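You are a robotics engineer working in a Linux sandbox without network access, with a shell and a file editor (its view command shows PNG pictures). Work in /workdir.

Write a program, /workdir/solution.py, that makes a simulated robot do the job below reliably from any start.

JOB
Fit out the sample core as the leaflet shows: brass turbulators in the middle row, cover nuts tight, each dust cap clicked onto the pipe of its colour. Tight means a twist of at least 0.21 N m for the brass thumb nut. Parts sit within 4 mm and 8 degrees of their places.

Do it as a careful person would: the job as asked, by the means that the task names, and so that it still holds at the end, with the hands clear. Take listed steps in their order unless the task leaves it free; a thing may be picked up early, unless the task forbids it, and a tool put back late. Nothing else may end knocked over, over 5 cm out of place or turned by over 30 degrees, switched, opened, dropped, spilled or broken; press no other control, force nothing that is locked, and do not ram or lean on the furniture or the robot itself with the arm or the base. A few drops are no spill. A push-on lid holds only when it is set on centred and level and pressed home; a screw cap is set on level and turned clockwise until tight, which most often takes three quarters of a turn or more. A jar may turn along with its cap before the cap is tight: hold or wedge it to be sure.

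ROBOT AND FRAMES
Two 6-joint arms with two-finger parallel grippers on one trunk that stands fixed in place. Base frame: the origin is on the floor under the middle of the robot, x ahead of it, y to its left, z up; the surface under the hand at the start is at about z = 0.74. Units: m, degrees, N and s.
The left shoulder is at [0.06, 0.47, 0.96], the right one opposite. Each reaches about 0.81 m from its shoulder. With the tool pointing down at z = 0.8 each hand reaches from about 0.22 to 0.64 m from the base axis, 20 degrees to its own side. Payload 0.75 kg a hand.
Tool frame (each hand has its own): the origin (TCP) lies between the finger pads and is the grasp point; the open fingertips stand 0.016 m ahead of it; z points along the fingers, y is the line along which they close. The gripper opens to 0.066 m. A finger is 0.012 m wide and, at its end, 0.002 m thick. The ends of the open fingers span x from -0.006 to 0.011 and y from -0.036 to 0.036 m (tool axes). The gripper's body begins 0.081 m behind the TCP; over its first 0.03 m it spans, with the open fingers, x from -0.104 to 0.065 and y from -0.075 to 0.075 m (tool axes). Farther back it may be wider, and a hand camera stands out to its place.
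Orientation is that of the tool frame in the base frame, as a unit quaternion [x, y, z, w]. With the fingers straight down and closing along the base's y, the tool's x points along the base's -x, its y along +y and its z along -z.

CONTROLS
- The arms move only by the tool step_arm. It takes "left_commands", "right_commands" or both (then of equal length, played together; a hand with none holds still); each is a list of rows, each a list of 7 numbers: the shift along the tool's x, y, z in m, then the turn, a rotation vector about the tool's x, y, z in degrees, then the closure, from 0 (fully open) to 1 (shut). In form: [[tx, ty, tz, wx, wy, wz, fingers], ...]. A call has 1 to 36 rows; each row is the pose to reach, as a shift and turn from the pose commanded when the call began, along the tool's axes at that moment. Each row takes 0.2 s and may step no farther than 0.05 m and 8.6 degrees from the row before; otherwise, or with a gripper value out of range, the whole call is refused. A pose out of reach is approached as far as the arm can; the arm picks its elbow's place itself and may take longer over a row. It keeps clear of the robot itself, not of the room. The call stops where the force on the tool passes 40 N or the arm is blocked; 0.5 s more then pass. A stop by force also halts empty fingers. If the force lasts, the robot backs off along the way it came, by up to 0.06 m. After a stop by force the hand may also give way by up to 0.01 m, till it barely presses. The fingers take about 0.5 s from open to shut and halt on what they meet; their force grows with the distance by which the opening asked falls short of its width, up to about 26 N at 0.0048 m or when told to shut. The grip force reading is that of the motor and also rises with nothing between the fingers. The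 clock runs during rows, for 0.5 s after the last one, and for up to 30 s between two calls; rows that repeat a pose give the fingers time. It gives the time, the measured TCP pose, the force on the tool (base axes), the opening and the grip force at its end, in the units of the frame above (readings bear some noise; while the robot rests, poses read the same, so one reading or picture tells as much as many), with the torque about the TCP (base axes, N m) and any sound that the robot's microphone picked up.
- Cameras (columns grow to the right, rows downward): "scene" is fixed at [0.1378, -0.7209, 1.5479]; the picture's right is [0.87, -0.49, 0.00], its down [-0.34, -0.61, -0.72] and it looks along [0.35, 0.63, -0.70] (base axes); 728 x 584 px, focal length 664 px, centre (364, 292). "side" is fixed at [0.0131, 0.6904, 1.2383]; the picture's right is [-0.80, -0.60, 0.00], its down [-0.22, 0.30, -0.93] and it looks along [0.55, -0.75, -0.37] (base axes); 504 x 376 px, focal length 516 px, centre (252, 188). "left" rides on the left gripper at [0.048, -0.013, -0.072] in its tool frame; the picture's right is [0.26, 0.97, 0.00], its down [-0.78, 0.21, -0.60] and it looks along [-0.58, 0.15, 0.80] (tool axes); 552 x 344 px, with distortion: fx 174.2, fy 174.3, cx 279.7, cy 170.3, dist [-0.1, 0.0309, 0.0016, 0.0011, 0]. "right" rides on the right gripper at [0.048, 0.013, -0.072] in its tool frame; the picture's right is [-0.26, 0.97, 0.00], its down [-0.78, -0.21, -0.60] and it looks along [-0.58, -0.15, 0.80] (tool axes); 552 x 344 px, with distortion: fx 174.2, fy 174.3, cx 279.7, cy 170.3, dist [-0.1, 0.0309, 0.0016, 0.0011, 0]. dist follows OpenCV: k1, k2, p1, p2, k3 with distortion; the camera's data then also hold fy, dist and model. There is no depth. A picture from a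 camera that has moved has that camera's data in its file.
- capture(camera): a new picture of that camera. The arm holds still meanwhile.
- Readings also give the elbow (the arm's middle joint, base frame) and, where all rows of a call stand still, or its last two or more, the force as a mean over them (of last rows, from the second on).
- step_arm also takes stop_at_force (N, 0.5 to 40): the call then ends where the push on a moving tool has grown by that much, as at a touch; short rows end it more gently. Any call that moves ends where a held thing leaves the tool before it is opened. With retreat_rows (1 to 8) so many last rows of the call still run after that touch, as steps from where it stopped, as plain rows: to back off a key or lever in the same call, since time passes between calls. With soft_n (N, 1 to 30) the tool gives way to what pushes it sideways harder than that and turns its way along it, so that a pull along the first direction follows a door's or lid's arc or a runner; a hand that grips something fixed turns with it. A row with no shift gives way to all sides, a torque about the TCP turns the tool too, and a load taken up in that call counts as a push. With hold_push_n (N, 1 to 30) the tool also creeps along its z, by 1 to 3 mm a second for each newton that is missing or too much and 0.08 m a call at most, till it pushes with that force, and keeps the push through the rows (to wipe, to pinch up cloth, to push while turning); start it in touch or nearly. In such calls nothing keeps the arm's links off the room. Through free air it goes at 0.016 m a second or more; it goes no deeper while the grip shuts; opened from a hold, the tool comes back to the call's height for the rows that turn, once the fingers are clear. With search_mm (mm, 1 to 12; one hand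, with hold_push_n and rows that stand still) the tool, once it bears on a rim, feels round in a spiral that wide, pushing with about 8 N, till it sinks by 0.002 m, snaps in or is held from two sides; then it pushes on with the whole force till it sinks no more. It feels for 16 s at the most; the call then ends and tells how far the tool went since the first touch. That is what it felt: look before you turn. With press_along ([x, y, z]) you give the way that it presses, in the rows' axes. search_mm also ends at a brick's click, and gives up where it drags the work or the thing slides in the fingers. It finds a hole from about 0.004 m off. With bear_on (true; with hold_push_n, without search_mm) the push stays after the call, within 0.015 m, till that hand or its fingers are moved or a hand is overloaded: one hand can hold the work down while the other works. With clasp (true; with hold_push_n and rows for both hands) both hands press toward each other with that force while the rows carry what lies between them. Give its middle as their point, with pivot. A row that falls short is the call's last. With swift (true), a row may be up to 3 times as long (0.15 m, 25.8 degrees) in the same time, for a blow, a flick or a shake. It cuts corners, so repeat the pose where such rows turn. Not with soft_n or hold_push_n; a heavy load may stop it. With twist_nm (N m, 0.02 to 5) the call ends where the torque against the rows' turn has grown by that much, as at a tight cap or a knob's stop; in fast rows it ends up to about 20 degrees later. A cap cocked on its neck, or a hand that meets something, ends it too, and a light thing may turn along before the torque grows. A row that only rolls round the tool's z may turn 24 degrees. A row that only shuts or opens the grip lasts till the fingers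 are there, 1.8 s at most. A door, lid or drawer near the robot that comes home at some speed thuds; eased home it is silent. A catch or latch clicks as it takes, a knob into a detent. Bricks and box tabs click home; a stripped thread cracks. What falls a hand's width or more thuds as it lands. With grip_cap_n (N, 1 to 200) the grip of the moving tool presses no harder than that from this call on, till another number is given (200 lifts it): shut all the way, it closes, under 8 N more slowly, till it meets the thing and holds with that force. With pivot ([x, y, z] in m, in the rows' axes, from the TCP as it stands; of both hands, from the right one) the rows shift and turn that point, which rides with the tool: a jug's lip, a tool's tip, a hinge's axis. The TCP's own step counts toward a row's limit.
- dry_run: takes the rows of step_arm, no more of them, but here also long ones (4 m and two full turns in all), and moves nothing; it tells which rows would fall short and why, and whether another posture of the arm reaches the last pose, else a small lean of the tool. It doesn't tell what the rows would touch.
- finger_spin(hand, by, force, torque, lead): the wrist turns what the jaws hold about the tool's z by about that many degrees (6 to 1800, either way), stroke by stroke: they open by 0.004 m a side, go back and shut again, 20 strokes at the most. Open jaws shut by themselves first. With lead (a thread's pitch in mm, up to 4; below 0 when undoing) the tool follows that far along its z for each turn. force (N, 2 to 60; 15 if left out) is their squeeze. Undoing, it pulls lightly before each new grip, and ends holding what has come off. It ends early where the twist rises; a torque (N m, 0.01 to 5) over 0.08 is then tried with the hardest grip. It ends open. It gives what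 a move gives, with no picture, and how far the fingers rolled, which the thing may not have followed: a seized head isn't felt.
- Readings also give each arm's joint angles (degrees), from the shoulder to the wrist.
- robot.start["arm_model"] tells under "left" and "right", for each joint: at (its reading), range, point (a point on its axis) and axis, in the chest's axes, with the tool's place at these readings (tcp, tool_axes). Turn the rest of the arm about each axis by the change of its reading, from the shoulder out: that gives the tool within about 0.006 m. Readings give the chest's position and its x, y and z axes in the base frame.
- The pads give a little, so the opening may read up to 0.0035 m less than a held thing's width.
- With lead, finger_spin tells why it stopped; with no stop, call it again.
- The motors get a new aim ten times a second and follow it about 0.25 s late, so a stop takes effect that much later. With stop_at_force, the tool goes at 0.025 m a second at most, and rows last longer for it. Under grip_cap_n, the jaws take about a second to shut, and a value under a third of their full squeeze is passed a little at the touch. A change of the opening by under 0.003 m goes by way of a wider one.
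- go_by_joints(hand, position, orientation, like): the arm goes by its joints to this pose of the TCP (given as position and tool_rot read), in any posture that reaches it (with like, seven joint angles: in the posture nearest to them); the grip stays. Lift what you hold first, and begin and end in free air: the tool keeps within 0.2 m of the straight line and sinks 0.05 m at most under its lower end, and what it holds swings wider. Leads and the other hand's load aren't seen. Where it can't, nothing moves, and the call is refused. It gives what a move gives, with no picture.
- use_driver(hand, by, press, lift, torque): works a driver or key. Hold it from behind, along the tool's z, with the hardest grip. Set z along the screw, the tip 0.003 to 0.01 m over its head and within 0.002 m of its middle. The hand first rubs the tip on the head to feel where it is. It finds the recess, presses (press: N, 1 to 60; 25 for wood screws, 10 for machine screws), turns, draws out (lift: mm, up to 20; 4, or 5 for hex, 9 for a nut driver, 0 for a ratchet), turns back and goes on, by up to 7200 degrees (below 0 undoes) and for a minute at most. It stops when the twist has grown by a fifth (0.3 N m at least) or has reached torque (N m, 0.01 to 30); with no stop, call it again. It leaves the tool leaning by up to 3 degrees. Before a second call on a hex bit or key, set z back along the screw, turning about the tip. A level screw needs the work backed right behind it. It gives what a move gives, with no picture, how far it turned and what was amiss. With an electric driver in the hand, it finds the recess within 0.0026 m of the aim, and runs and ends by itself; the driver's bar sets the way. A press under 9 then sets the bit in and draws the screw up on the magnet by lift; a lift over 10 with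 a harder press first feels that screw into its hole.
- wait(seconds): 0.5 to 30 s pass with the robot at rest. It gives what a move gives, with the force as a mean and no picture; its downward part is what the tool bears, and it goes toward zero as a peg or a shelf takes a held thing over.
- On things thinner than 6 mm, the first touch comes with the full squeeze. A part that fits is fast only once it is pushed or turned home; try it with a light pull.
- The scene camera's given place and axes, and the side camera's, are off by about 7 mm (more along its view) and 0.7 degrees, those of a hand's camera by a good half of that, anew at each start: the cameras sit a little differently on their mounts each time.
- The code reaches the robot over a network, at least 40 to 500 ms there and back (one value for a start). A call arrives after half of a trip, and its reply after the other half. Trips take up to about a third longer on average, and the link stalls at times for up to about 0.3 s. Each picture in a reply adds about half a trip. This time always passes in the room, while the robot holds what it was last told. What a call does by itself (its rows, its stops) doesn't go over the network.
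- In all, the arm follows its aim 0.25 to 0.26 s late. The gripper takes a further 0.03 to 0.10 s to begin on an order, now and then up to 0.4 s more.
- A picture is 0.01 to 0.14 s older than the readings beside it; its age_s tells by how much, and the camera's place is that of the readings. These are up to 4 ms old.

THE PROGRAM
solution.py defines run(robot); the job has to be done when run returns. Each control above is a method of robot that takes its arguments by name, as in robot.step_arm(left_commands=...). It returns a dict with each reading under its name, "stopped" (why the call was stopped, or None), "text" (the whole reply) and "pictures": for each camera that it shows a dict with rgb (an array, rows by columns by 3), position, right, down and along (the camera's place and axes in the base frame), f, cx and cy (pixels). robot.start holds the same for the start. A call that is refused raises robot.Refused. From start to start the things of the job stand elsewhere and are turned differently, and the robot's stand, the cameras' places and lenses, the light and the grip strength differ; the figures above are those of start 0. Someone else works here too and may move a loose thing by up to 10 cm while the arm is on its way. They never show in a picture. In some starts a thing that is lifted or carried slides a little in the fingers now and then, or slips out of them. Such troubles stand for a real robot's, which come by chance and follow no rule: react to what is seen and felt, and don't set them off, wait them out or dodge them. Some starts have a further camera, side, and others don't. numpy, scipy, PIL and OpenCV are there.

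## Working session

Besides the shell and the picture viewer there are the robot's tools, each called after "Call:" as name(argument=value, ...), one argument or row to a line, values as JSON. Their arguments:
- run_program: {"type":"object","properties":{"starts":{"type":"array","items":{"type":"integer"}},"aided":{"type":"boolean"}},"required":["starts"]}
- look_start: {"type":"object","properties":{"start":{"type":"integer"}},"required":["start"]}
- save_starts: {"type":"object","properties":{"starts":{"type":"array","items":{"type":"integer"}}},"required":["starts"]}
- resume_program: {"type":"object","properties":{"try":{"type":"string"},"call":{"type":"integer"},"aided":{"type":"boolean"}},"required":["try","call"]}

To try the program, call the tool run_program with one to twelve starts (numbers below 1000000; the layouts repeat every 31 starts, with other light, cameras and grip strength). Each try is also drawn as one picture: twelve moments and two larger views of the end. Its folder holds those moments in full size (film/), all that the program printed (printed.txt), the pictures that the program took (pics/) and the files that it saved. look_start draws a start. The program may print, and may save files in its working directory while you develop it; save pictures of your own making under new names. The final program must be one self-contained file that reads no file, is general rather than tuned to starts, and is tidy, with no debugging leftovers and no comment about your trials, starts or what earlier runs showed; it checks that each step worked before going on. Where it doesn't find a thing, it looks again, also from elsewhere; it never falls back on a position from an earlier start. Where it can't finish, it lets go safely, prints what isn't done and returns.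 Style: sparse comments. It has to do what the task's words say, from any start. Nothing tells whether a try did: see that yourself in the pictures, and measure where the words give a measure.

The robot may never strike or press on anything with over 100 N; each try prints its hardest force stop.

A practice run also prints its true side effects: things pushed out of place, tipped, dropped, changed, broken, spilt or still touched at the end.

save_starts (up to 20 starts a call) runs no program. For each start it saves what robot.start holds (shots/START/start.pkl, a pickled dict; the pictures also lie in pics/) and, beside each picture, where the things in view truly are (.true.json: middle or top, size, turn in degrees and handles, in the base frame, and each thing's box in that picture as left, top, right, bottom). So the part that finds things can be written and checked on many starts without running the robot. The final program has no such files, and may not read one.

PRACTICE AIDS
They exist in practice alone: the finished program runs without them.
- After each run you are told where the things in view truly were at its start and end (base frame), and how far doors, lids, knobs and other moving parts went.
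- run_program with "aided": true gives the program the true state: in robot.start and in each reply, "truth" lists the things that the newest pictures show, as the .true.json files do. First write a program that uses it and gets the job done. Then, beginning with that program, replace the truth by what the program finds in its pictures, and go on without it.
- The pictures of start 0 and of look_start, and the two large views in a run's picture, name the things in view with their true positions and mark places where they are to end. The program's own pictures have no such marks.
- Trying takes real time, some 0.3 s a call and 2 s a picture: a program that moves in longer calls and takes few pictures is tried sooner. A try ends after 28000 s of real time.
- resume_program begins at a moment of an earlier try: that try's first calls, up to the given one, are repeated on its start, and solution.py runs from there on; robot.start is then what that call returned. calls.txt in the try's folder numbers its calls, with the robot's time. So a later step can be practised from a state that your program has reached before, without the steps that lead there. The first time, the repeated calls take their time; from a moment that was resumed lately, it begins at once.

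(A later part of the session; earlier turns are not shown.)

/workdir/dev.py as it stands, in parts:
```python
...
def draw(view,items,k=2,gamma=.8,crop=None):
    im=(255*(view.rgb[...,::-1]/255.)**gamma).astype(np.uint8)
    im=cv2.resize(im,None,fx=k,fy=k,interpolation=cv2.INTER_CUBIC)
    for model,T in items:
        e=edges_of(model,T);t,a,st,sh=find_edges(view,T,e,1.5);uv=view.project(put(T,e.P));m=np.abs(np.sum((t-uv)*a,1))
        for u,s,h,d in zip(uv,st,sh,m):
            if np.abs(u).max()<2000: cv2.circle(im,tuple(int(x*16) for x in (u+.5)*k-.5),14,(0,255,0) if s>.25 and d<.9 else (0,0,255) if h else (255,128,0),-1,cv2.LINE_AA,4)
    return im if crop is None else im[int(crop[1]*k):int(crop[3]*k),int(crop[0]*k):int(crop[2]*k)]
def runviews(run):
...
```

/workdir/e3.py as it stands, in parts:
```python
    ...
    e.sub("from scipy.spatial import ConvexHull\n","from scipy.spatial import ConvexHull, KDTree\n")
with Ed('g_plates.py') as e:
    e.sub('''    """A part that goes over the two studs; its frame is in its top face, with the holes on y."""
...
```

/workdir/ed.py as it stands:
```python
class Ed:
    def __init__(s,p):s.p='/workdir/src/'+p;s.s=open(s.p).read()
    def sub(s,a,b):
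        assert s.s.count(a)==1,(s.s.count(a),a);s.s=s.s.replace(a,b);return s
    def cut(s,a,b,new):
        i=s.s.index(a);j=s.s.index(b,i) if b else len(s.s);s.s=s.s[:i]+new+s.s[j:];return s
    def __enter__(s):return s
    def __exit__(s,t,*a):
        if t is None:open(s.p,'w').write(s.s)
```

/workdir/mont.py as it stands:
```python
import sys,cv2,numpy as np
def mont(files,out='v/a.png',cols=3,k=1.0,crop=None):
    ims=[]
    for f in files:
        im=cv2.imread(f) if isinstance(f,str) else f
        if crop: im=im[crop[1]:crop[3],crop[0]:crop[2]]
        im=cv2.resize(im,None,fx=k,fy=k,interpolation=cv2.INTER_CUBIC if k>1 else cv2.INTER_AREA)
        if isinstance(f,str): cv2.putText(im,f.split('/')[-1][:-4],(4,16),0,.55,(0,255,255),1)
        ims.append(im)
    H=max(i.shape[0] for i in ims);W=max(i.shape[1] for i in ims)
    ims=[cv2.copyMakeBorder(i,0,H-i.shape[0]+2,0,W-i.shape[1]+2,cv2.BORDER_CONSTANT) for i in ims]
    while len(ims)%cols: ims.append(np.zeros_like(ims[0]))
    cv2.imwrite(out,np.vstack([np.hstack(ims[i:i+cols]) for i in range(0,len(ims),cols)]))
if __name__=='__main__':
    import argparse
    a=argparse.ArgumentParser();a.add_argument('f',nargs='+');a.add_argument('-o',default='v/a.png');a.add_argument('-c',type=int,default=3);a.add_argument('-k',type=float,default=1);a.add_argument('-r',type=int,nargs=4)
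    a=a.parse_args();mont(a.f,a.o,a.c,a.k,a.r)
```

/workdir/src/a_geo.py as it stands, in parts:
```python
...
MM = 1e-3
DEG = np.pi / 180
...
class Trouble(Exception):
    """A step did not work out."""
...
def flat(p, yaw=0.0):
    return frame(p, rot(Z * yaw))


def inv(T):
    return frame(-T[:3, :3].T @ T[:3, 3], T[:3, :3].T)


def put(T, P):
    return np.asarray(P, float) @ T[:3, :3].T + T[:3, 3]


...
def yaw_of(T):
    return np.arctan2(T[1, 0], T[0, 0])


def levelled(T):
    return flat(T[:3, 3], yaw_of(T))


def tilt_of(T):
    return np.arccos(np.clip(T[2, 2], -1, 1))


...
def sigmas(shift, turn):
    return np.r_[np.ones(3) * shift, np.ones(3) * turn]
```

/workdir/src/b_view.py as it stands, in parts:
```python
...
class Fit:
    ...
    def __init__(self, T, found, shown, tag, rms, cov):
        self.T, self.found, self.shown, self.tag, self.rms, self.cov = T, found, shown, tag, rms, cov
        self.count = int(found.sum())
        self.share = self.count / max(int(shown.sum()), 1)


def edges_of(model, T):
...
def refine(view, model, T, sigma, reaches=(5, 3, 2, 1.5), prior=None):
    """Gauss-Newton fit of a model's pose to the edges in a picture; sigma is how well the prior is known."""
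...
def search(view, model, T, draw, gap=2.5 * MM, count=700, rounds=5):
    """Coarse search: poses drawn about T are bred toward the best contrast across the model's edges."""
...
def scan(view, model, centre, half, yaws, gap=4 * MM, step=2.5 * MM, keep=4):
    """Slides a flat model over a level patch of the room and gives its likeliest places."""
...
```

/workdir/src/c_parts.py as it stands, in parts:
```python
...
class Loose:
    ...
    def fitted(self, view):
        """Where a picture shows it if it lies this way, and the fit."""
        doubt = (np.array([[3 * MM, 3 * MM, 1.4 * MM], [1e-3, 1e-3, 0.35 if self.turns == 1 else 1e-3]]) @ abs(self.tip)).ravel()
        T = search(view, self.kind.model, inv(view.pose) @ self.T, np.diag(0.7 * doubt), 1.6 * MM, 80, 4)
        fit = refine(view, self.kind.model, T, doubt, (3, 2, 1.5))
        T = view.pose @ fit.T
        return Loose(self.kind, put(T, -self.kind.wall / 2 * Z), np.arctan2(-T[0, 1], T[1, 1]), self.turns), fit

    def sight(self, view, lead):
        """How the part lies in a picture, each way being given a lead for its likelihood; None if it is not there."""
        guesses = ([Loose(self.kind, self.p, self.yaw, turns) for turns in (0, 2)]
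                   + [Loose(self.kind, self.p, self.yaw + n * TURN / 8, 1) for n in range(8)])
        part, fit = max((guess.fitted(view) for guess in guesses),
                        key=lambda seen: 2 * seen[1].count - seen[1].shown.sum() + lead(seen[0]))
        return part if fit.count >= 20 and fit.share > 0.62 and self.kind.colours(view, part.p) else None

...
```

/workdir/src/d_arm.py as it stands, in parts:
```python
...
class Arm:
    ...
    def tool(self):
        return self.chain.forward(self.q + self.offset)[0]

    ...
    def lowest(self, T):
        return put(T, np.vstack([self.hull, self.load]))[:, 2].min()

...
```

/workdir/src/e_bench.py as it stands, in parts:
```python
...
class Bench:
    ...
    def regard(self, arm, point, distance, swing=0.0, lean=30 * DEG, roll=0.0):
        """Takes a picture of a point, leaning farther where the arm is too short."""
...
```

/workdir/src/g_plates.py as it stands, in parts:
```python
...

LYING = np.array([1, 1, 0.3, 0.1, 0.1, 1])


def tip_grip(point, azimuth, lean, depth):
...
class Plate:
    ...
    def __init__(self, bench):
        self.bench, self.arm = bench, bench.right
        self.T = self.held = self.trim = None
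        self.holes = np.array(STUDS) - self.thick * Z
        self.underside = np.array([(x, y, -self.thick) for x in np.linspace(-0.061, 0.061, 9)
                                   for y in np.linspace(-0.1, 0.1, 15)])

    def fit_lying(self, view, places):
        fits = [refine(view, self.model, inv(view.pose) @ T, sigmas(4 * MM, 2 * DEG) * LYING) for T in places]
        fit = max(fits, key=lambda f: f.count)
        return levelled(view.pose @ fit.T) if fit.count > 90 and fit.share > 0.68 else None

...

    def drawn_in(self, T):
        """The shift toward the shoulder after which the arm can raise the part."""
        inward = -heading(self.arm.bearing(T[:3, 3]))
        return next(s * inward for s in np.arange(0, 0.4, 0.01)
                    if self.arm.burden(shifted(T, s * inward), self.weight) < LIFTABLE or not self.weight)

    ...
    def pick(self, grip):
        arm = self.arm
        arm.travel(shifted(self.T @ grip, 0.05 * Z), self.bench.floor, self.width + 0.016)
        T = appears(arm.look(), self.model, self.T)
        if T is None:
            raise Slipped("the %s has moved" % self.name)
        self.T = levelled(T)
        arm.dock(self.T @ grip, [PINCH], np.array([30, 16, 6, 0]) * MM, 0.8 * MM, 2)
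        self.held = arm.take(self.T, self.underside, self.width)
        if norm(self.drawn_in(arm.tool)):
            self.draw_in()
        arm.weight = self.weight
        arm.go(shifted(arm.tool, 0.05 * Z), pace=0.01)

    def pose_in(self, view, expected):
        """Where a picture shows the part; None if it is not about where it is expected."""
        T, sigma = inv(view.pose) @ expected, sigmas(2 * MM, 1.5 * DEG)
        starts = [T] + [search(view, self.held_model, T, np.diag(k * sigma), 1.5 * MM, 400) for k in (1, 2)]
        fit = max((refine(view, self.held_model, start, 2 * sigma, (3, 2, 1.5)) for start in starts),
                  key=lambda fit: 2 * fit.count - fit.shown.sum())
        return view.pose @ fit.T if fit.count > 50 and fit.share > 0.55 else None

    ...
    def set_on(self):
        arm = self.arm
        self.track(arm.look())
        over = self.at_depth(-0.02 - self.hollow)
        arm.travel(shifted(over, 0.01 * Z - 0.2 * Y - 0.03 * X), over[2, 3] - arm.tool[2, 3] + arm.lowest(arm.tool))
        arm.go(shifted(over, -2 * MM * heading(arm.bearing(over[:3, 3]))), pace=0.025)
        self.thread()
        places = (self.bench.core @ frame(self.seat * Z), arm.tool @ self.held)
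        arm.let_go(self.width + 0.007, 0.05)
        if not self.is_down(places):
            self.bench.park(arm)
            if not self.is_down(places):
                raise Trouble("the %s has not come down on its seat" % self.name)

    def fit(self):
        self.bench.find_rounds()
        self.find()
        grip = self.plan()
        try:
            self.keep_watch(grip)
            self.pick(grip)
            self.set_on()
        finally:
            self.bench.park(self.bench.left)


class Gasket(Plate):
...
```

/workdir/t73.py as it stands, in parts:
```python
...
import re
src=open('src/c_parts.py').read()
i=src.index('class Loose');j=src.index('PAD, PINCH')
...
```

Call:
run_program(
  starts=[1,5,9,12,19,24],
  aided=true,
)

```text
start 1: the program ran to its end; ended at 250 s after 162 calls; force stops 0; side effects: none; picture: runs/048_start1/film.png
truly, at the start (base frame, m): steel turbulator middle [0.524, 0.37, 0.786], turned -126.0 degrees; steel turbulator middle [0.488, 0.299, 0.786], turned -117.0 degrees; steel turbulator middle [0.565, 0.349, 0.786], turned -108.0 degrees; steel turbulator middle [0.547, 0.314, 0.786], turned -126.0 degrees; steel turbulator middle [0.588, 0.293, 0.786], turned -117.0 degrees; steel turbulator middle [0.569, 0.257, 0.786], turned -108.0 degrees; steel turbulator middle [0.647, 0.307, 0.786], turned -126.0 degrees; steel turbulator middle [0.629, 0.272, 0.786], turned -117.0 degrees; brass turbulator middle [0.506, 0.335, 0.786], turned -108.0 degrees; brass turbulator middle [0.528, 0.278, 0.786], turned -126.0 degrees; brass turbulator middle [0.606, 0.328, 0.786], turned -117.0 degrees; header gasket middle [0.491, -0.239, 0.757], turned -97.0 degrees; header cover middle [0.691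, -0.302, 0.765], turned -101.0 degrees; brass thumb nut middle [0.435, 0.08, 0.747], turned -119.0 degrees; brass thumb nut middle [0.474, 0.023, 0.747], turned -140.0 degrees; red dust cap middle [0.388, -0.009, 0.748], turned -151.0 degrees
truly, at the end (base frame, m): steel turbulator middle [0.524, 0.37, 0.786], turned -126.0 degrees; steel turbulator middle [0.488, 0.299, 0.786], turned -117.0 degrees; steel turbulator middle [0.565, 0.349, 0.786], turned -108.0 degrees; steel turbulator middle [0.547, 0.314, 0.786], turned -126.0 degrees; steel turbulator middle [0.588, 0.293, 0.786], turned -117.0 degrees; steel turbulator middle [0.569, 0.257, 0.786], turned -108.0 degrees; steel turbulator middle [0.647, 0.307, 0.786], turned -126.0 degrees; steel turbulator middle [0.629, 0.272, 0.786], turned -117.0 degrees; brass turbulator middle [0.506, 0.335, 0.786], turned -108.0 degrees; brass turbulator middle [0.528, 0.278, 0.786], turned -126.0 degrees; brass turbulator middle [0.606, 0.328, 0.786], turned -117.0 degrees; header gasket middle [0.585, 0.029, 0.813], turned -90.0 degrees; header cover middle [0.585, 0.03, 0.839], turned -89.0 degrees; brass thumb nut middle [0.435, 0.08, 0.747], turned -119.0 degrees; brass thumb nut middle [0.474, 0.023, 0.747], turned -140.0 degrees; red dust cap middle [0.388, -0.009, 0.748], turned -151.0 degrees
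Trying again: a part slipped from the right hand
end

start 5: the program ran to its end; ended at 270 s after 182 calls; force stops 0; side effects: none; picture: runs/048_start5/film.png
truly, at the start (base frame, m): steel turbulator middle [0.421, 0.255, 0.786], turned -67.0 degrees; steel turbulator middle [0.463, 0.187, 0.786], turned -58.0 degrees; steel turbulator middle [0.46, 0.279, 0.786], turned -49.0 degrees; steel turbulator middle [0.481, 0.245, 0.786], turned -67.0 degrees; steel turbulator middle [0.52, 0.269, 0.786], turned -58.0 degrees; steel turbulator middle [0.541, 0.235, 0.786], turned -49.0 degrees; steel turbulator middle [0.539, 0.327, 0.786], turned -67.0 degrees; steel turbulator middle [0.56, 0.293, 0.786], turned -58.0 degrees; brass turbulator middle [0.442, 0.221, 0.786], turned -49.0 degrees; brass turbulator middle [0.502, 0.211, 0.786], turned -67.0 degrees; brass turbulator middle [0.499, 0.303, 0.786], turned -58.0 degrees; header gasket middle [0.479, -0.307, 0.757], turned -99.0 degrees; header cover middle [0.663, -0.315, 0.765], turned -88.0 degrees; brass thumb nut middle [0.402, 0.011, 0.747], turned -110.0 degrees; brass thumb nut middle [0.421, -0.127, 0.747], turned -87.0 degrees; red dust cap middle [0.28, -0.001, 0.748], turned 57.0 degrees
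truly, at the end (base frame, m): steel turbulator middle [0.421, 0.255, 0.786], turned -67.0 degrees; steel turbulator middle [0.463, 0.187, 0.786], turned -58.0 degrees; steel turbulator middle [0.46, 0.279, 0.786], turned -49.0 degrees; steel turbulator middle [0.481, 0.245, 0.786], turned -67.0 degrees; steel turbulator middle [0.52, 0.269, 0.786], turned -58.0 degrees; steel turbulator middle [0.541, 0.235, 0.786], turned -49.0 degrees; steel turbulator middle [0.539, 0.327, 0.786], turned -67.0 degrees; steel turbulator middle [0.56, 0.293, 0.786], turned -58.0 degrees; brass turbulator middle [0.442, 0.221, 0.786], turned -49.0 degrees; brass turbulator middle [0.502, 0.211, 0.786], turned -67.0 degrees; brass turbulator middle [0.499, 0.303, 0.786], turned -58.0 degrees; header gasket middle [0.535, -0.02, 0.813], turned -90.0 degrees; header cover middle [0.535, -0.019, 0.839], turned -90.0 degrees; brass thumb nut middle [0.402, 0.011, 0.747], turned -110.0 degrees; brass thumb nut middle [0.421, -0.127, 0.747], turned -87.0 degrees; blue dust cap middle [0.385, 0.061, 0.748], turned -97.0 degrees
Trying again: the cover has moved
Trying again: a part slipped from the right hand
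Trying again: a part slipped from the right hand
end

start 9: the program ran to its end; ended at 215 s after 154 calls; force stops 0; side effects: none; picture: runs/048_start9/film.png
truly, at the start (base frame, m): steel turbulator middle [0.394, 0.232, 0.786], turned -107.0 degrees; steel turbulator middle [0.383, 0.153, 0.786], turned -98.0 degrees; steel turbulator middle [0.44, 0.225, 0.786], turned -89.0 degrees; steel turbulator middle [0.434, 0.186, 0.786], turned -107.0 degrees; steel turbulator middle [0.48, 0.179, 0.786], turned -98.0 degrees; steel turbulator middle [0.474, 0.14, 0.786], turned -89.0 degrees; steel turbulator middle [0.531, 0.212, 0.786], turned -107.0 degrees; steel turbulator middle [0.525, 0.173, 0.786], turned -98.0 degrees; brass turbulator middle [0.388, 0.193, 0.786], turned -89.0 degrees; brass turbulator middle [0.428, 0.146, 0.786], turned -107.0 degrees; brass turbulator middle [0.485, 0.219, 0.786], turned -98.0 degrees; header gasket middle [0.429, -0.325, 0.757], turned -70.0 degrees; header cover middle [0.644, -0.363, 0.765], turned -79.0 degrees; brass thumb nut middle [0.373, -0.041, 0.747], turned -114.0 degrees; brass thumb nut middle [0.418, -0.105, 0.747], turned -69.0 degrees; red dust cap middle [0.474, 0.07, 0.748], turned -65.0 degrees
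truly, at the end (base frame, m): steel turbulator middle [0.394, 0.232, 0.786], turned -107.0 degrees; steel turbulator middle [0.383, 0.153, 0.786], turned -98.0 degrees; steel turbulator middle [0.44, 0.225, 0.786], turned -89.0 degrees; steel turbulator middle [0.434, 0.186, 0.786], turned -107.0 degrees; steel turbulator middle [0.48, 0.179, 0.786], turned -98.0 degrees; steel turbulator middle [0.474, 0.14, 0.786], turned -89.0 degrees; steel turbulator middle [0.531, 0.212, 0.786], turned -107.0 degrees; steel turbulator middle [0.525, 0.173, 0.786], turned -98.0 degrees; brass turbulator middle [0.388, 0.193, 0.786], turned -89.0 degrees; brass turbulator middle [0.428, 0.146, 0.786], turned -107.0 degrees; brass turbulator middle [0.485, 0.219, 0.786], turned -98.0 degrees; header gasket middle [0.535, -0.07, 0.813], turned -90.0 degrees; header cover middle [0.536, -0.07, 0.839], turned -90.0 degrees; brass thumb nut middle [0.373, -0.041, 0.747], turned -114.0 degrees; brass thumb nut middle [0.418, -0.105, 0.747], turned -69.0 degrees; red dust cap middle [0.474, 0.07, 0.748], turned -65.0 degrees
Trying again: a part slipped from the right hand
end

start 12: the program ran to its end; ended at 218 s after 154 calls; force stops 0; side effects: none; picture: runs/048_start12/film.png
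truly, at the start (base frame, m): steel turbulator middle [0.377, 0.329, 0.786], turned -98.0 degrees; steel turbulator middle [0.378, 0.249, 0.786], turned -89.0 degrees; steel turbulator middle [0.423, 0.33, 0.786], turned -80.0 degrees; steel turbulator middle [0.423, 0.29, 0.786], turned -98.0 degrees; steel turbulator middle [0.469, 0.291, 0.786], turned -89.0 degrees; steel turbulator middle [0.47, 0.251, 0.786], turned -80.0 degrees; steel turbulator middle [0.515, 0.332, 0.786], turned -98.0 degrees; steel turbulator middle [0.515, 0.292, 0.786], turned -89.0 degrees; brass turbulator middle [0.377, 0.289, 0.786], turned -80.0 degrees; brass turbulator middle [0.424, 0.25, 0.786], turned -98.0 degrees; brass turbulator middle [0.469, 0.331, 0.786], turned -89.0 degrees; header gasket middle [0.376, -0.205, 0.757], turned -87.0 degrees; header cover middle [0.667, -0.256, 0.765], turned -95.0 degrees; brass thumb nut middle [0.413, -0.048, 0.747], turned -116.0 degrees; brass thumb nut middle [0.368, 0.108, 0.747], turned -106.0 degrees; red dust cap middle [0.369, 0.045, 0.748], turned 0.0 degrees
truly, at the end (base frame, m): steel turbulator middle [0.377, 0.329, 0.786], turned -98.0 degrees; steel turbulator middle [0.378, 0.249, 0.786], turned -89.0 degrees; steel turbulator middle [0.423, 0.33, 0.786], turned -80.0 degrees; steel turbulator middle [0.423, 0.29, 0.786], turned -98.0 degrees; steel turbulator middle [0.469, 0.291, 0.786], turned -89.0 degrees; steel turbulator middle [0.47, 0.251, 0.786], turned -80.0 degrees; steel turbulator middle [0.515, 0.332, 0.786], turned -98.0 degrees; steel turbulator middle [0.515, 0.292, 0.786], turned -89.0 degrees; brass turbulator middle [0.377, 0.289, 0.786], turned -80.0 degrees; brass turbulator middle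 [0.424, 0.25, 0.786], turned -98.0 degrees; brass turbulator middle [0.469, 0.331, 0.786], turned -89.0 degrees; header gasket middle [0.535, 0.031, 0.813], turned -90.0 degrees; header cover middle [0.508, -0.182, 0.797], turned -79.0 degrees; brass thumb nut middle [0.413, -0.048, 0.747], turned -116.0 degrees; brass thumb nut middle [0.368, 0.108, 0.747], turned -106.0 degrees; red dust cap middle [0.369, 0.045, 0.748], turned 0.0 degrees
Trying again: a part slipped from the right hand
Trying again: the cover is not in sight
Trying again: the cover is not in sight
cover the cover is not in sight
end

start 19: the program ran to its end; ended at 234 s after 153 calls; force stops 0; side effects: none; picture: runs/048_start19/film.png
truly, at the start (base frame, m): steel turbulator middle [0.385, 0.226, 0.786], turned -75.0 degrees; steel turbulator middle [0.417, 0.152, 0.786], turned -66.0 degrees; steel turbulator middle [0.427, 0.244, 0.786], turned -57.0 degrees; steel turbulator middle [0.443, 0.207, 0.786], turned -75.0 degrees; steel turbulator middle [0.485, 0.226, 0.786], turned -66.0 degrees; steel turbulator middle [0.501, 0.189, 0.786], turned -57.0 degrees; steel turbulator middle [0.512, 0.281, 0.786], turned -75.0 degrees; steel turbulator middle [0.528, 0.244, 0.786], turned -66.0 degrees; brass turbulator middle [0.401, 0.189, 0.786], turned -57.0 degrees; brass turbulator middle [0.459, 0.171, 0.786], turned -75.0 degrees; brass turbulator middle [0.469, 0.262, 0.786], turned -66.0 degrees; header gasket middle [0.39, -0.348, 0.757], turned -58.0 degrees; header cover middle [0.669, -0.359, 0.765], turned -102.0 degrees; brass thumb nut middle [0.442, -0.091, 0.747], turned -84.0 degrees; brass thumb nut middle [0.346, -0.064, 0.747], turned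 -77.0 degrees; red dust cap middle [0.466, 0.073, 0.748], turned -67.0 degrees
truly, at the end (base frame, m): steel turbulator middle [0.385, 0.226, 0.786], turned -75.0 degrees; steel turbulator middle [0.417, 0.152, 0.786], turned -66.0 degrees; steel turbulator middle [0.427, 0.244, 0.786], turned -57.0 degrees; steel turbulator middle [0.443, 0.207, 0.786], turned -75.0 degrees; steel turbulator middle [0.501, 0.189, 0.786], turned -57.0 degrees; brass turbulator middle [0.401, 0.189, 0.786], turned -57.0 degrees; brass turbulator middle [0.459, 0.171, 0.786], turned -75.0 degrees; header gasket middle [0.536, -0.07, 0.813], turned -90.0 degrees; header cover middle [0.548, -0.288, 0.795], turned -98.0 degrees; brass thumb nut middle [0.442, -0.091, 0.747], turned -84.0 degrees; brass thumb nut middle [0.346, -0.064, 0.747], turned -77.0 degrees; red dust cap middle [0.466, 0.073, 0.748], turned -67.0 degrees; blue dust cap middle [0.39, 0.021, 0.748], turned -126.0 degrees; turbulator stand middle [0.464, 0.216, 0.775], turned -66.0 degrees; gasket rest middle [0.387, -0.35, 0.748], turned -58.0 degrees
Trying again: a part slipped from the right hand
Trying again: the cover is not in sight
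Trying again: the cover is not in sight
cover the cover is not in sight
end

start 24: the program ran to its end; ended at 223 s after 151 calls; force stops 0; side effects: none; picture: runs/048_start24/film.png
truly, at the start (base frame, m): steel turbulator middle [0.464, 0.226, 0.786], turned -130.0 degrees; steel turbulator middle [0.423, 0.157, 0.786], turned -121.0 degrees; steel turbulator middle [0.504, 0.202, 0.786], turned -112.0 degrees; steel turbulator middle [0.483, 0.168, 0.786], turned -130.0 degrees; steel turbulator middle [0.523, 0.144, 0.786], turned -121.0 degrees; steel turbulator middle [0.502, 0.11, 0.786], turned -112.0 degrees; steel turbulator middle [0.583, 0.154, 0.786], turned -130.0 degrees; steel turbulator middle [0.562, 0.12, 0.786], turned -121.0 degrees; brass turbulator middle [0.444, 0.191, 0.786], turned -112.0 degrees; brass turbulator middle [0.462, 0.133, 0.786], turned -130.0 degrees; brass turbulator middle [0.543, 0.178, 0.786], turned -121.0 degrees; header gasket middle [0.535, -0.446, 0.757], turned -55.0 degrees; header cover middle [0.73, -0.38, 0.765], turned -84.0 degrees; brass thumb nut middle [0.535, -0.277, 0.747], turned -108.0 degrees; brass thumb nut middle [0.433, -0.215, 0.747], turned -66.0 degrees; red dust cap middle [0.336, -0.211, 0.748], turned -152.0 degrees
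truly, at the end (base frame, m): steel turbulator middle [0.464, 0.226, 0.786], turned -130.0 degrees; steel turbulator middle [0.483, 0.168, 0.786], turned -130.0 degrees; steel turbulator middle [0.583, 0.154, 0.786], turned -130.0 degrees; brass turbulator middle [0.462, 0.133, 0.786], turned -130.0 degrees; brass turbulator middle [0.543, 0.178, 0.786], turned -121.0 degrees; header gasket middle [0.535, -0.12, 0.813], turned -90.0 degrees; header cover middle [0.562, -0.483, 0.774], turned -101.0 degrees; brass thumb nut middle [0.535, -0.277, 0.747], turned -108.0 degrees; brass thumb nut middle [0.433, -0.215, 0.747], turned -66.0 degrees; red dust cap middle [0.336, -0.211, 0.748], turned -152.0 degrees; blue dust cap middle [0.383, -0.029, 0.748], turned -68.0 degrees; gasket rest middle [0.532, -0.44, 0.748], turned -56.0 degrees; turbulator stand middle [0.503, 0.156, 0.775], turned -121.0 degrees; sample core leaflet middle [0.802, -0.038, 0.873], turned -94.0 degrees
Trying again: a part slipped from the right hand
Trying again: the cover is not in sight
Trying again: the cover is not in sight
cover the cover is not in sight
end
```

```bash
cd /workdir && for s in 1 5 9 12 19 24; do echo == $s; grep -E "DROP|LANDED|PLAN cover|TROUBLE" runs/048_start$s/log.txt | cut -c1-200; done; cat dev.py | head -60; ls runs/048_start12/pics | tail -5
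```

```text
== 1
[89] PLAN cover [ 695.6  -295.76  765.      0.      0.     -9.88] [-3.92 -4.68 19.  ] lean 54 az 50 draw [-0.08 -0.02 -0.  ]
[107] DROP u 0.30 [ 608.34 -294.42  903.49]
[110] LANDED [([604, -293, 765], -100.0, 0)]
[111] TROUBLE Slipped('a part slipped from the right hand')
[115] PLAN cover [ 607.95 -287.02  765.      0.      0.     -9.1 ] [-3.92 -4.68 19.  ] lean 54 az 50 draw [-0. -0. -0.]
== 5
[96] PLAN cover [ 664.22 -312.15  765.      0.      0.      2.43] [-3.01 -2.11 20.99] lean 36 az 35 draw [-0.06 -0.02 -0.  ]
[101] TROUBLE Slipped('the cover has moved')
[105] PLAN cover [ 631.39 -353.09  765.      0.      0.      2.34] [-3.01 -2.11 20.99] lean 36 az 35 draw [-0.02 -0.   -0.  ]
[121] DROP u 0.30 [ 589.62 -358.45  901.91]
[124] LANDED [([585, -352, 765], -97.0, 0)]
[125] TROUBLE Slipped('a part slipped from the right hand')
[129] PLAN cover [ 586.26 -349.1   765.      0.      0.     -7.04] [-2.28 -2.28 21.18] lean 33 az 45 draw [-0. -0. -0.]
[141] TROUBLE Slipped('a part slipped from the right hand')
[145] PLAN cover [ 587.35 -349.6   765.      0.      0.     -8.01] [-2.07 -2.47 21.18] lean 33 az 50 draw [-0. -0. -0.]
== 9
[90] PLAN cover [ 636.58 -367.2   765.      0.      0.      9.91] [-2.23 -0.6  21.45] lean 27 az 15 draw [-0.03 -0.01 -0.  ]
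[105] DROP u 0.70 [ 535.12 -305.09  903.9 ]
[108] LANDED [([539, -320, 765], -80.0, 0)]
[109] TROUBLE Slipped('a part slipped from the right hand')
[113] PLAN cover [ 531.78 -322.77  765.      0.      0.      9.42] [-1.59 -0.92 21.51] lean 24 az 30 draw [-0. -0. -0.]
== 12
[97] PLAN cover [ 665.19 -251.9   765.      0.      0.     -4.42] [-3.18 -3.79 20.13] lean 45 az 50 draw [-0.07 -0.02 -0.  ]
[112] DROP u 0.99 [ 503.08 -169.62  899.75]
[115] LANDED [([508, -182, 797], -79.0, 19)]
[116] TROUBLE Slipped('a part slipped from the right hand')
[128] TROUBLE Trouble('the cover is not in sight')
[140] TROUBLE Trouble('the cover is not in sight')
[152] TROUBLE Trouble('the cover is not in sight')
== 19
[97] PLAN cover [ 670.11 -360.79  765.      0.      0.    -12.34] [-2.12 -1.78 21.34] lean 30 az 40 draw [-0.06 -0.01 -0.  ]
[111] DROP u 0.89 [ 523.35 -279.45  904.43]
[114] LANDED [([548, -288, 795], -98.0, 18)]
[115] TROUBLE Slipped('a part slipped from the right hand')
[127] TROUBLE Trouble('the cover is not in sight')
[139] TROUBLE Trouble('the cover is not in sight')
[151] TROUBLE Trouble('the cover is not in sight')
== 24
[92] PLAN cover [ 728.79 -375.51  765.      0.      0.      6.13] [-3.72 -1.74 20.74] lean 39 az 25 draw [-0.11 -0.02 -0.  ]
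[109] DROP u 0.48 [ 559.78 -479.13  901.34]
[112] LANDED [([562, -483, 774], -101.0, 4)]
[113] TROUBLE Slipped('a part slipped from the right hand')
[125] TROUBLE Trouble('the cover is not in sight')
[137] TROUBLE Trouble('the cover is not in sight')
[149] TROUBLE Trouble('the cover is not in sight')
import pickle,json,glob,os,sys,time
import numpy as np,cv2
from mont import mont
np.set_printoptions(precision=2,suppress=True,linewidth=220)
for _f in sorted(glob.glob('/workdir/src/[a-y]_*.py')): exec(compile(open(_f).read(),_f,'exec'))
def start(s): return pickle.load(open(f'/workdir/shots/{s}/start.pkl','rb'))
def truth(s):
    T={}
    for c in ('scene','side','left','right'):
        for t in json.load(open(f'/workdir/shots/{s}/pics/000_{c}.true.json'))['things']: T[(t['name'],tuple(t['centre']))]=t
    return list(T.values())
def draw(view,items,k=2,gamma=.8,crop=None):
    im=(255*(view.rgb[...,::-1]/255.)**gamma).astype(np.uint8)
    im=cv2.resize(im,None,fx=k,fy=k,interpolation=cv2.INTER_CUBIC)
    for model,T in items:
        e=edges_of(model,T);t,a,st,sh=find_edges(view,T,e,1.5);uv=view.project(put(T,e.P));m=np.abs(np.sum((t-uv)*a,1))
        for u,s,h,d in zip(uv,st,sh,m):
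            if np.abs(u).max()<2000: cv2.circle(im,tuple(int(x*16) for x in (u+.5)*k-.5),14,(0,255,0) if s>.25 and d<.9 else (0,0,255) if h else (255,128,0),-1,cv2.LINE_AA,4)
    return im if crop is None else im[int(crop[1]*k):int(crop[3]*k),int(crop[0]*k):int(crop[2]*k)]
def runviews(run):
    L=pickle.load(open(f'/workdir/runs/{run}/log.pkl','rb'))
    fs=[f for f in sorted(glob.glob(f'/workdir/runs/{run}/pics/*.png'),key=lambda f:int(os.path.basename(f).split('_')[0])) if not os.path.basename(f).startswith('000') and f.endswith(('left.png','right.png'))]
    V=[]
    for f,p in zip(fs[-len(L['pics']):],L['pics']):
        r=p['read'];v=View(dict(rgb=cv2.imread(f)[...,::-1],position=r[:3,3],right=r[:3,0],down=r[:3,1],along=r[:3,2],f=p['f'][0],fy=p['f'][1],cx=p['c'][0]+.5,cy=p['c'][1]+.5,dist=p['dist']))
        v.pose=p['pose'];v.file=f
        for k in('n','side','q','tool','mount','opening','truth'): setattr(v,k,p[k])
        v.log=p
        for side in(-1,1):
            for hull in FINGER_HULLS: v.hide(put(inv(v.mount),filled(finger_points(v.opening,side,hull))))
        V.append(v)
    return L,V
def zoom(v,p,half=40,k=6,gamma=.8,items=()):
    u=v.project(put(inv(v.pose),p));h=np.broadcast_to(half,2);x=int(np.clip(u[0]-h[0],0,v.size[0]-2*h[0]));y=int(np.clip(u[1]-h[1],0,v.size[1]-2*h[1]))
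    return draw(v,items,k,gamma,(x,y,x+2*h[0],y+2*h[1]))
def posed(run):
    L,V=runviews(run);s=start(int(run.split('start')[1])%31)
    for v in V:
        ch=Chain(s['arm_model'][v.side],np.round(s['chest position'],2));a=L['arms'][v.side]
        v.tool=ch.forward(v.q+a['offset'])[0];v.mount=a['mount'];v.pose=v.tool@v.mount
    return L,V
def measure(make,th,sig,items,reaches=(4,3,2,1.5,1.5),slack=(.3*MM,.06*DEG)):
    """items: (view, place of the model in the room); th shared"""
    th=np.array(th,float);th0=th.copy();n=len(th);T0=[inv(v.pose)@P for v,P in items];Ts=list(T0);sig=np.maximum(np.broadcast_to(sig,n),1e-8)
    for reach in reaches:
        H=np.diag(sig**-2.);g=-(th-th0)/sig**2;loc=[];al=[]
        for (v,_),T,P0 in zip(items,Ts,T0):
            eye=inv(T)[:3,3];e=make(th)(eye).done();t,a,st,sh=find_edges(v,T,e,reach)
            f=lambda P,T:np.sum((v.project(put(T,P))-t)*a,1)
            r=f(e.P,T);Jt=[]
            for d in np.eye(n)*1e-7:
                P=make(th+d)(eye).done().P;Jt.append((f(P,T)-r)/1e-7 if len(P)==len(r) else r*0)
            Jt=np.column_stack(Jt);Jp=np.column_stack([(f(e.P,twist(d)@T)-r)/1e-6 for d in np.eye(6)*1e-6])
            w=st/(1+(r/(.4*reach))**2)**2/.4**2;W=sigmas(*slack)**-2
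            A=Jp.T@(Jp*w[:,None])+np.diag(W);B=Jp.T@(Jt*w[:,None]);gp=-Jp.T@(w*r)-W*untwist(T@inv(P0));Ai=np.linalg.inv(A)
            H=H+Jt.T@(Jt*w[:,None])-B.T@Ai@B;g=g-Jt.T@(w*r)-B.T@Ai@gp;loc.append((Ai,B,gp));al+=list(np.abs(r[st>.25]))
        d=np.linalg.solve(H,g);th=th+d;Ts=[twist(Ai@(gp-B@d))@T for T,(Ai,B,gp) in zip(Ts,loc)]
    return th,Ts,(round(np.median(al),2),len(al)),np.sqrt(np.diag(np.linalg.inv(H)))
def plan(v,T,half,step=.25*MM,gamma=.8):
    li,seen,g=v.plan_view(inv(v.pose)@T,half,step)
177_right.png
179_right.json
179_right.png
181_right.json
181_right.png
```

```bash
cd /workdir && cat mont.py; cat > t92.py <<'E'
from dev import *
ims=[]
for run,n0 in (('048_start12',116),('048_start19',115),('048_start24',113)):
    L,V=runviews(run)
    vs=[v for v in V if v.n>n0 and v.side=='right'][:3]
    for v in vs: ims.append(draw(v,[],1))
mont(ims,3)
E
python t92.py
```

```text
import sys,cv2,numpy as np
def mont(files,out='v/a.png',cols=3,k=1.0,crop=None):
    ims=[]
    for f in files:
        im=cv2.imread(f) if isinstance(f,str) else f
        if crop: im=im[crop[1]:crop[3],crop[0]:crop[2]]
        im=cv2.resize(im,None,fx=k,fy=k,interpolation=cv2.INTER_CUBIC if k>1 else cv2.INTER_AREA)
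        if isinstance(f,str): cv2.putText(im,f.split('/')[-1][:-4],(4,16),0,.55,(0,255,255),1)
        ims.append(im)
    H=max(i.shape[0] for i in ims);W=max(i.shape[1] for i in ims)
    ims=[cv2.copyMakeBorder(i,0,H-i.shape[0]+2,0,W-i.shape[1]+2,cv2.BORDER_CONSTANT) for i in ims]
    while len(ims)%cols: ims.append(np.zeros_like(ims[0]))
    cv2.imwrite(out,np.vstack([np.hstack(ims[i:i+cols]) for i in range(0,len(ims),cols)]))
if __name__=='__main__':
    import argparse
    a=argparse.ArgumentParser();a.add_argument('f',nargs='+');a.add_argument('-o',default='v/a.png');a.add_argument('-c',type=int,default=3);a.add_argument('-k',type=float,default=1);a.add_argument('-r',type=int,nargs=4)
    a=a.parse_args();mont(a.f,a.o,a.c,a.k,a.r)Traceback (most recent call last):
  File "/workdir/t92.py", line 7, in <module>
    mont(ims,3)
    ~~~~^^^^^^^
  File "/workdir/mont.py", line 13, in mont
    cv2.imwrite(out,np.vstack([np.hstack(ims[i:i+cols]) for i in range(0,len(ims),cols)]))
    ~~~~~~~~~~~^^^^^^^^^^^^^^^^^^^^^^^^^^^^^^^^^^^^^^^^^^^^^^^^^^^^^^^^^^^^^^^^^^^^^^^^^^^
cv2.error: OpenCV(4.12.0) :-1: error: (-5:Bad argument) in function 'imwrite'
> Overload resolution failed:
>  - Expected 'filename' to be a str or path-like object
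>  - Expected 'filename' to be a str or path-like object
```

View /workdir/v/a.png

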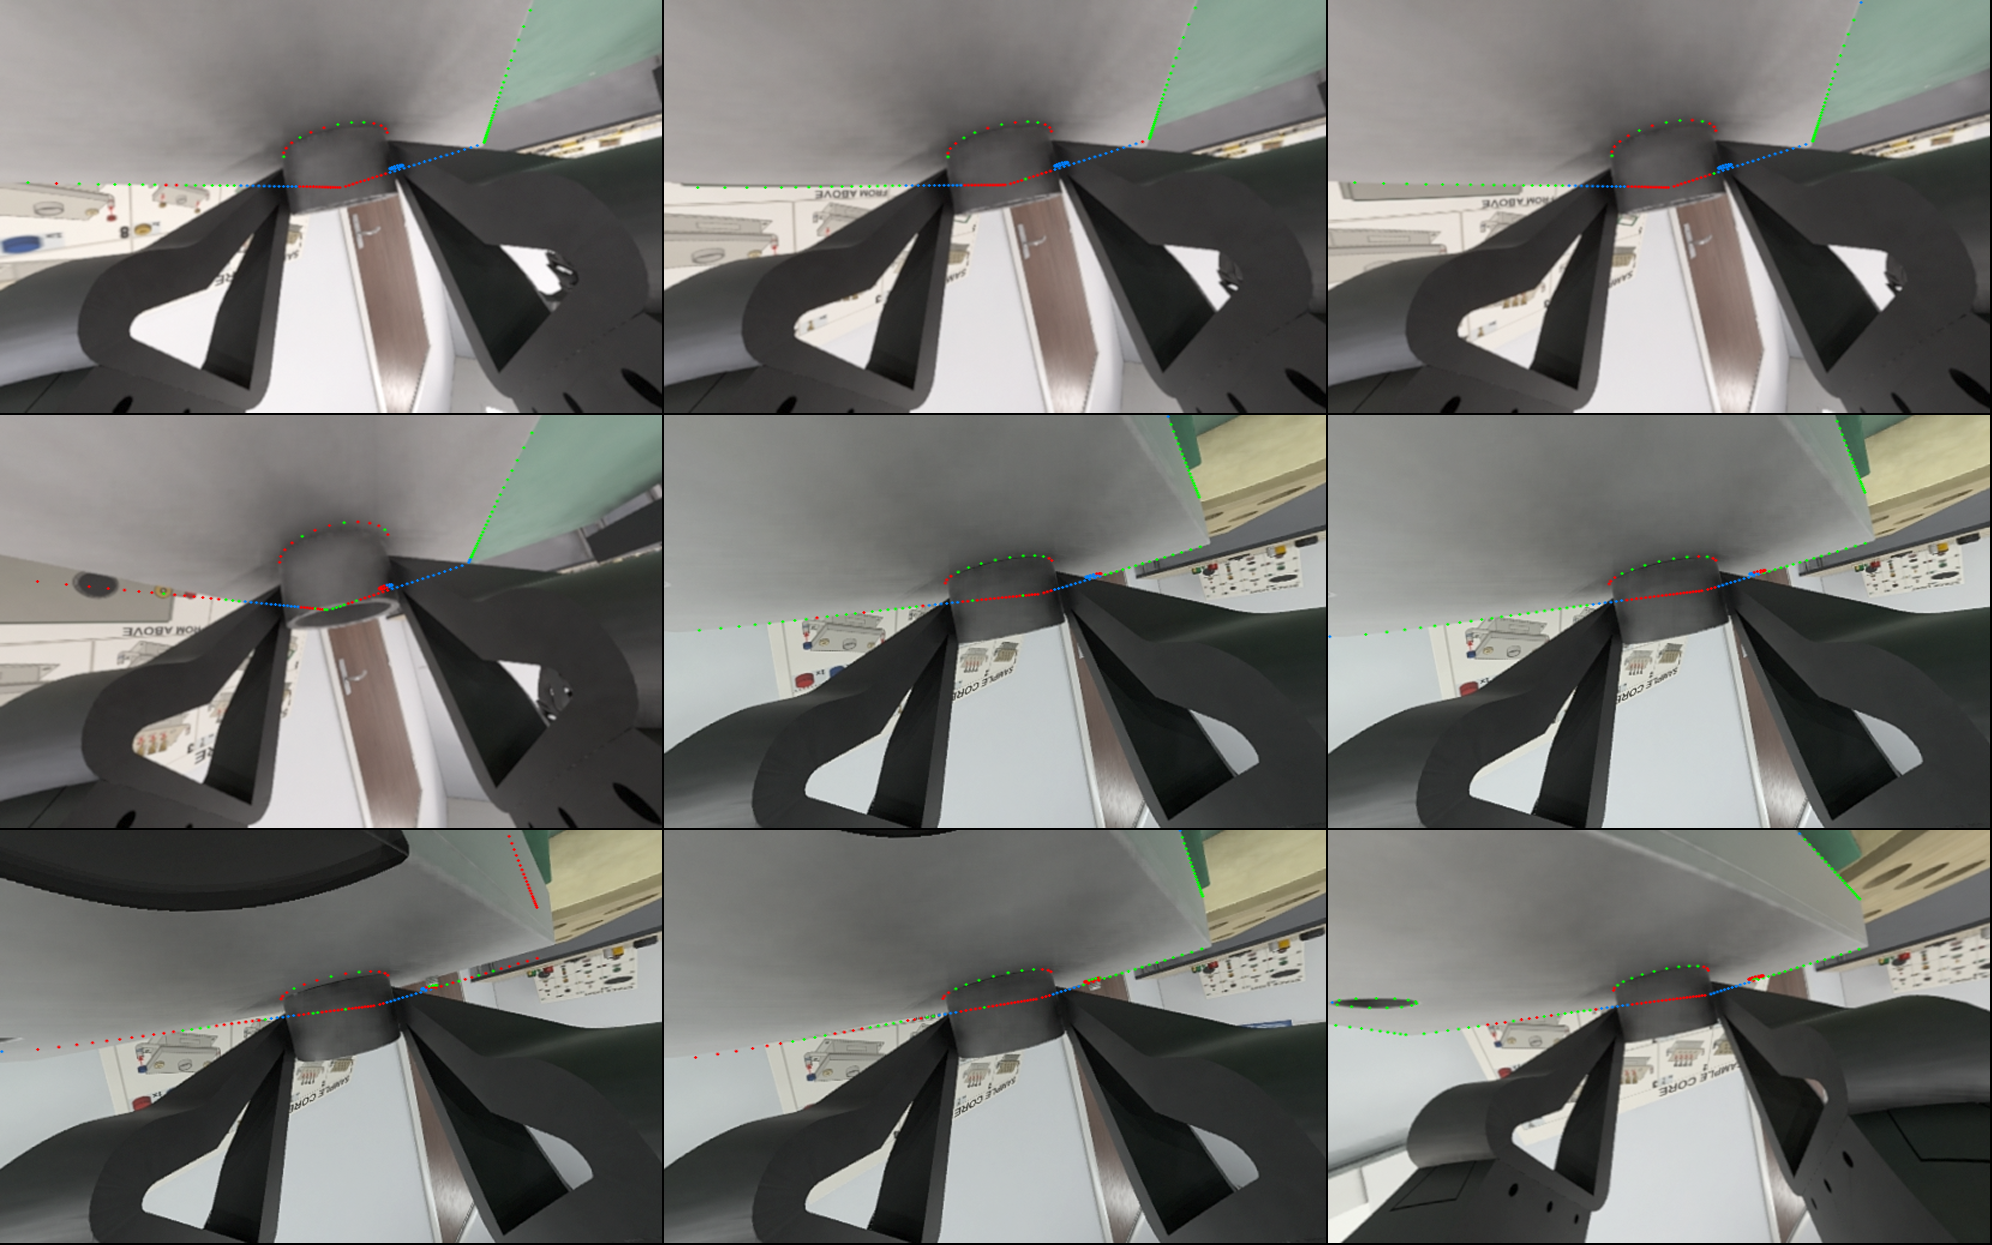

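```bash
cd /workdir && sed -i 's/mont(ims,3)/mont(ims,cols=3)/' t92.py && python t92.py
```

```text
(no output)
```

View /workdir/v/a.png

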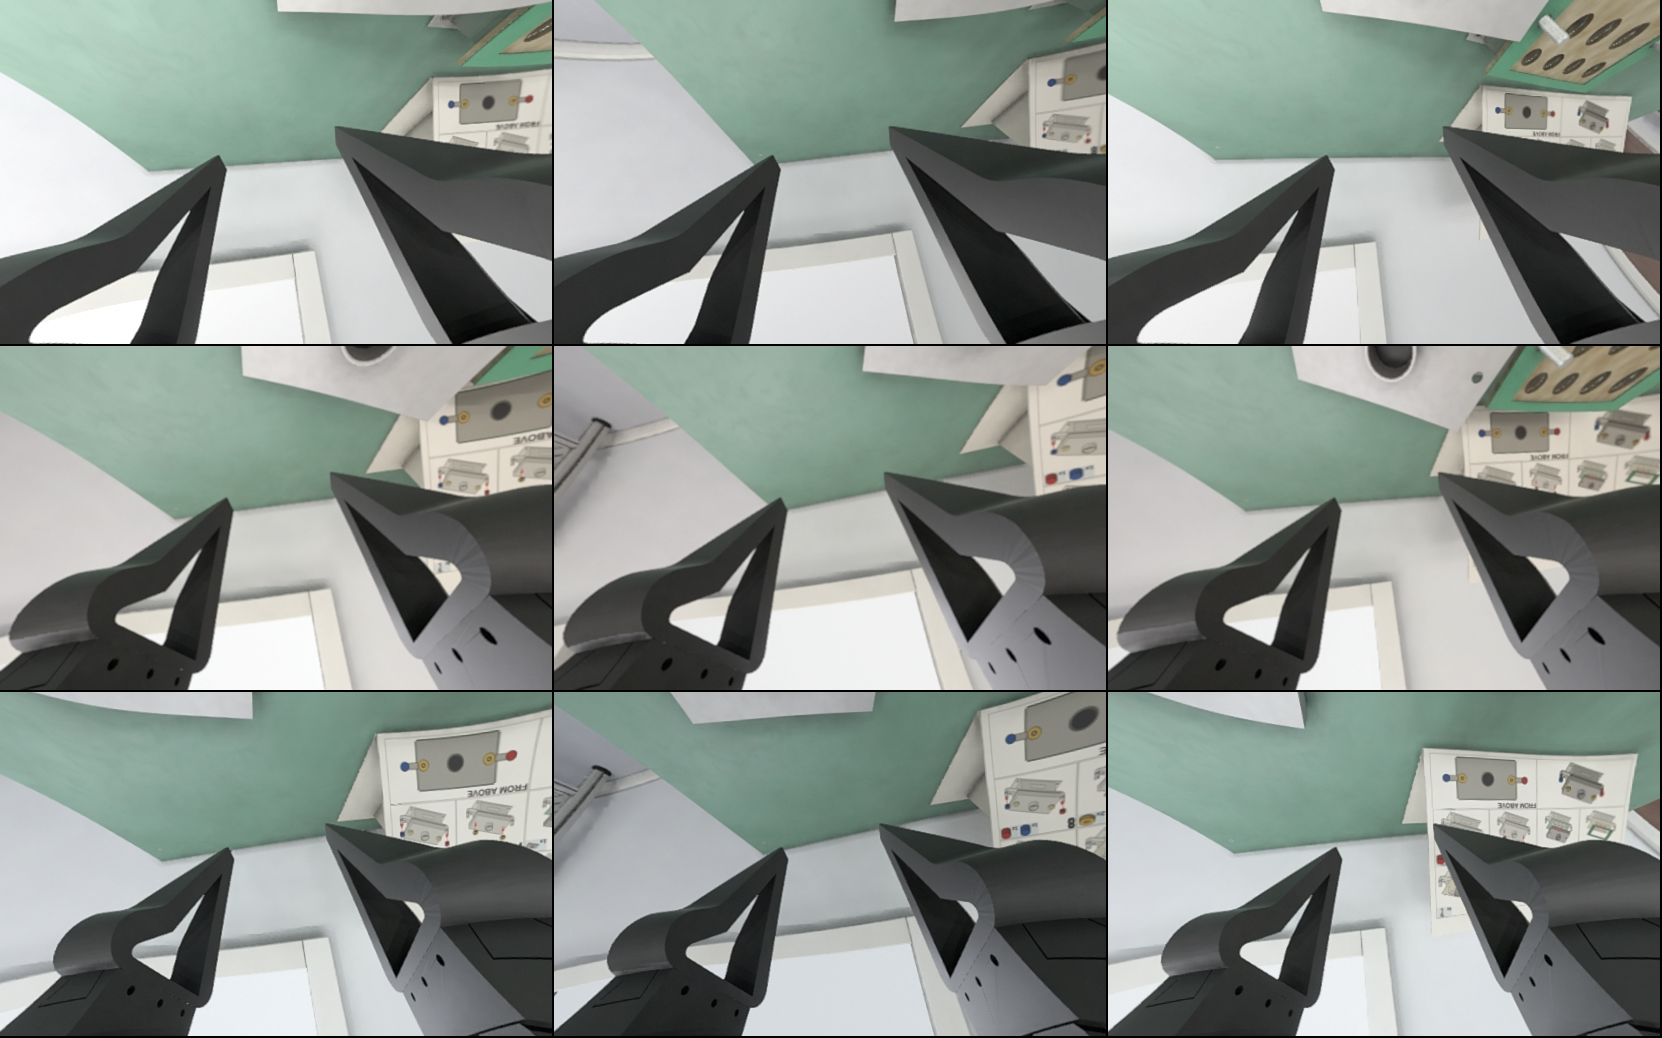

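```bash
cd /workdir && python - <<'E'
from ed import Ed
with Ed('g_plates.py') as e:
    e.cut("    def fit_lying(self","    def drawn_in(",'''    def lying_in(self, view, centre):
        places = scan(view, self.model, centre, (0.2, 0.2), YAWS, keep=3)
        fits = [refine(view, self.model, inv(view.pose) @ T, sigmas(4 * MM, 2 * DEG) * LYING) for T in places]
        return max(fits, key=lambda fit: fit.score)

    def fallen_in(self, view, centre):
        """The best fit for a part that may have come to lean on something."""
        fits = []
        for height in (0.0, 0.03, 0.07):
            for place in scan(view, self.model, centre + height * Z, (0.1, 0.1), YAWS, 8 * MM, keep=2):
                T = search(view, self.model, inv(view.pose) @ place, np.diag(sigmas(0.012, 9 * DEG)), 5 * MM)
                T = search(view, self.model, T, np.diag(sigmas(4 * MM, 3 * DEG)), 2 * MM)
                fits.append(refine(view, self.model, T, sigmas(0.01, 8 * DEG)))
        return max(fits, key=lambda fit: fit.score)

    def find(self):
        centre = np.r_[self.whereabouts[:2], self.rest]
        for shift, distance in ((0, 0.26), (-0.08 * Y, 0.3), (0.08 * Y, 0.3), (-0.08 * X, 0.33), (0.08 * X, 0.33)):
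            view = self.bench.regard(self.arm, centre + shift, distance)
            fit = level = self.lying_in(view, centre)
            if self.held is not None:
                fit = max(level, self.fallen_in(view, centre), key=lambda fit: fit.score + 30 * (fit is level))
            if fit.count > 90 and fit.share > 0.68:
                T = view.pose @ fit.T
                T = flat([*T[:2, 3], self.rest], yaw_of(T)) if fit is level else T
                self.T, self.whereabouts = T @ flat(0, np.pi * (T[0, 0] < 0)), T[:3, 3]
                return
        raise Trouble("the %s is not in sight" % self.name)

''')
    e.sub("LYING = np.array([1, 1, 0.3, 0.1, 0.1, 1])\n","LYING = np.array([1, 1, 0.3, 0.1, 0.1, 1])\nYAWS = np.arange(-90, 90, 4) * DEG\n")
    e.sub("        self.T = self.held = self.trim = None\n","        self.T = self.held = self.trim = None\n        self.whereabouts = put(bench.core, self.near)\n")
    e.sub("        self.T = levelled(T)\n","        self.T = T if tilt_of(self.T) else levelled(T)\n")
    e.sub("over[2, 3] - arm.tool[2, 3] + arm.lowest(arm.tool))","arm.lowest(over))")
    e.sub("""                  key=lambda fit: 2 * fit.count - fit.shown.sum())""","""                  key=lambda fit: fit.score)""")
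    e.sub("""        finally:
""","""        finally:
            if len(self.arm.load):
                self.whereabouts = put(self.arm.tool, self.held[:3, 3])
""")
with Ed('b_view.py') as e:
    e.sub("""        self.share = self.count / max(int(shown.sum()), 1)
""","""        self.share = self.count / max(int(shown.sum()), 1)
        self.score = 2 * self.count - int(shown.sum())
""")
with Ed('c_parts.py') as e:
    e.sub("""        part, fit = max((guess.fitted(view) for guess in guesses),
                        key=lambda seen: 2 * seen[1].count - seen[1].shown.sum() + lead(seen[0]))""","""        part, fit = max((guess.fitted(view) for guess in guesses), key=lambda seen: seen[1].score + lead(seen[0]))""")
E
grep -n "whereabouts" src/*.py
```

```text
src/g_plates.py:23:        self.whereabouts = put(bench.core, self.near)
src/g_plates.py:44:        centre = np.r_[self.whereabouts[:2], self.rest]
src/g_plates.py:53:                self.T, self.whereabouts = T @ flat(0, np.pi * (T[0, 0] < 0)), T[:3, 3]
src/g_plates.py:210:                self.whereabouts = put(self.arm.tool, self.held[:3, 3])
```

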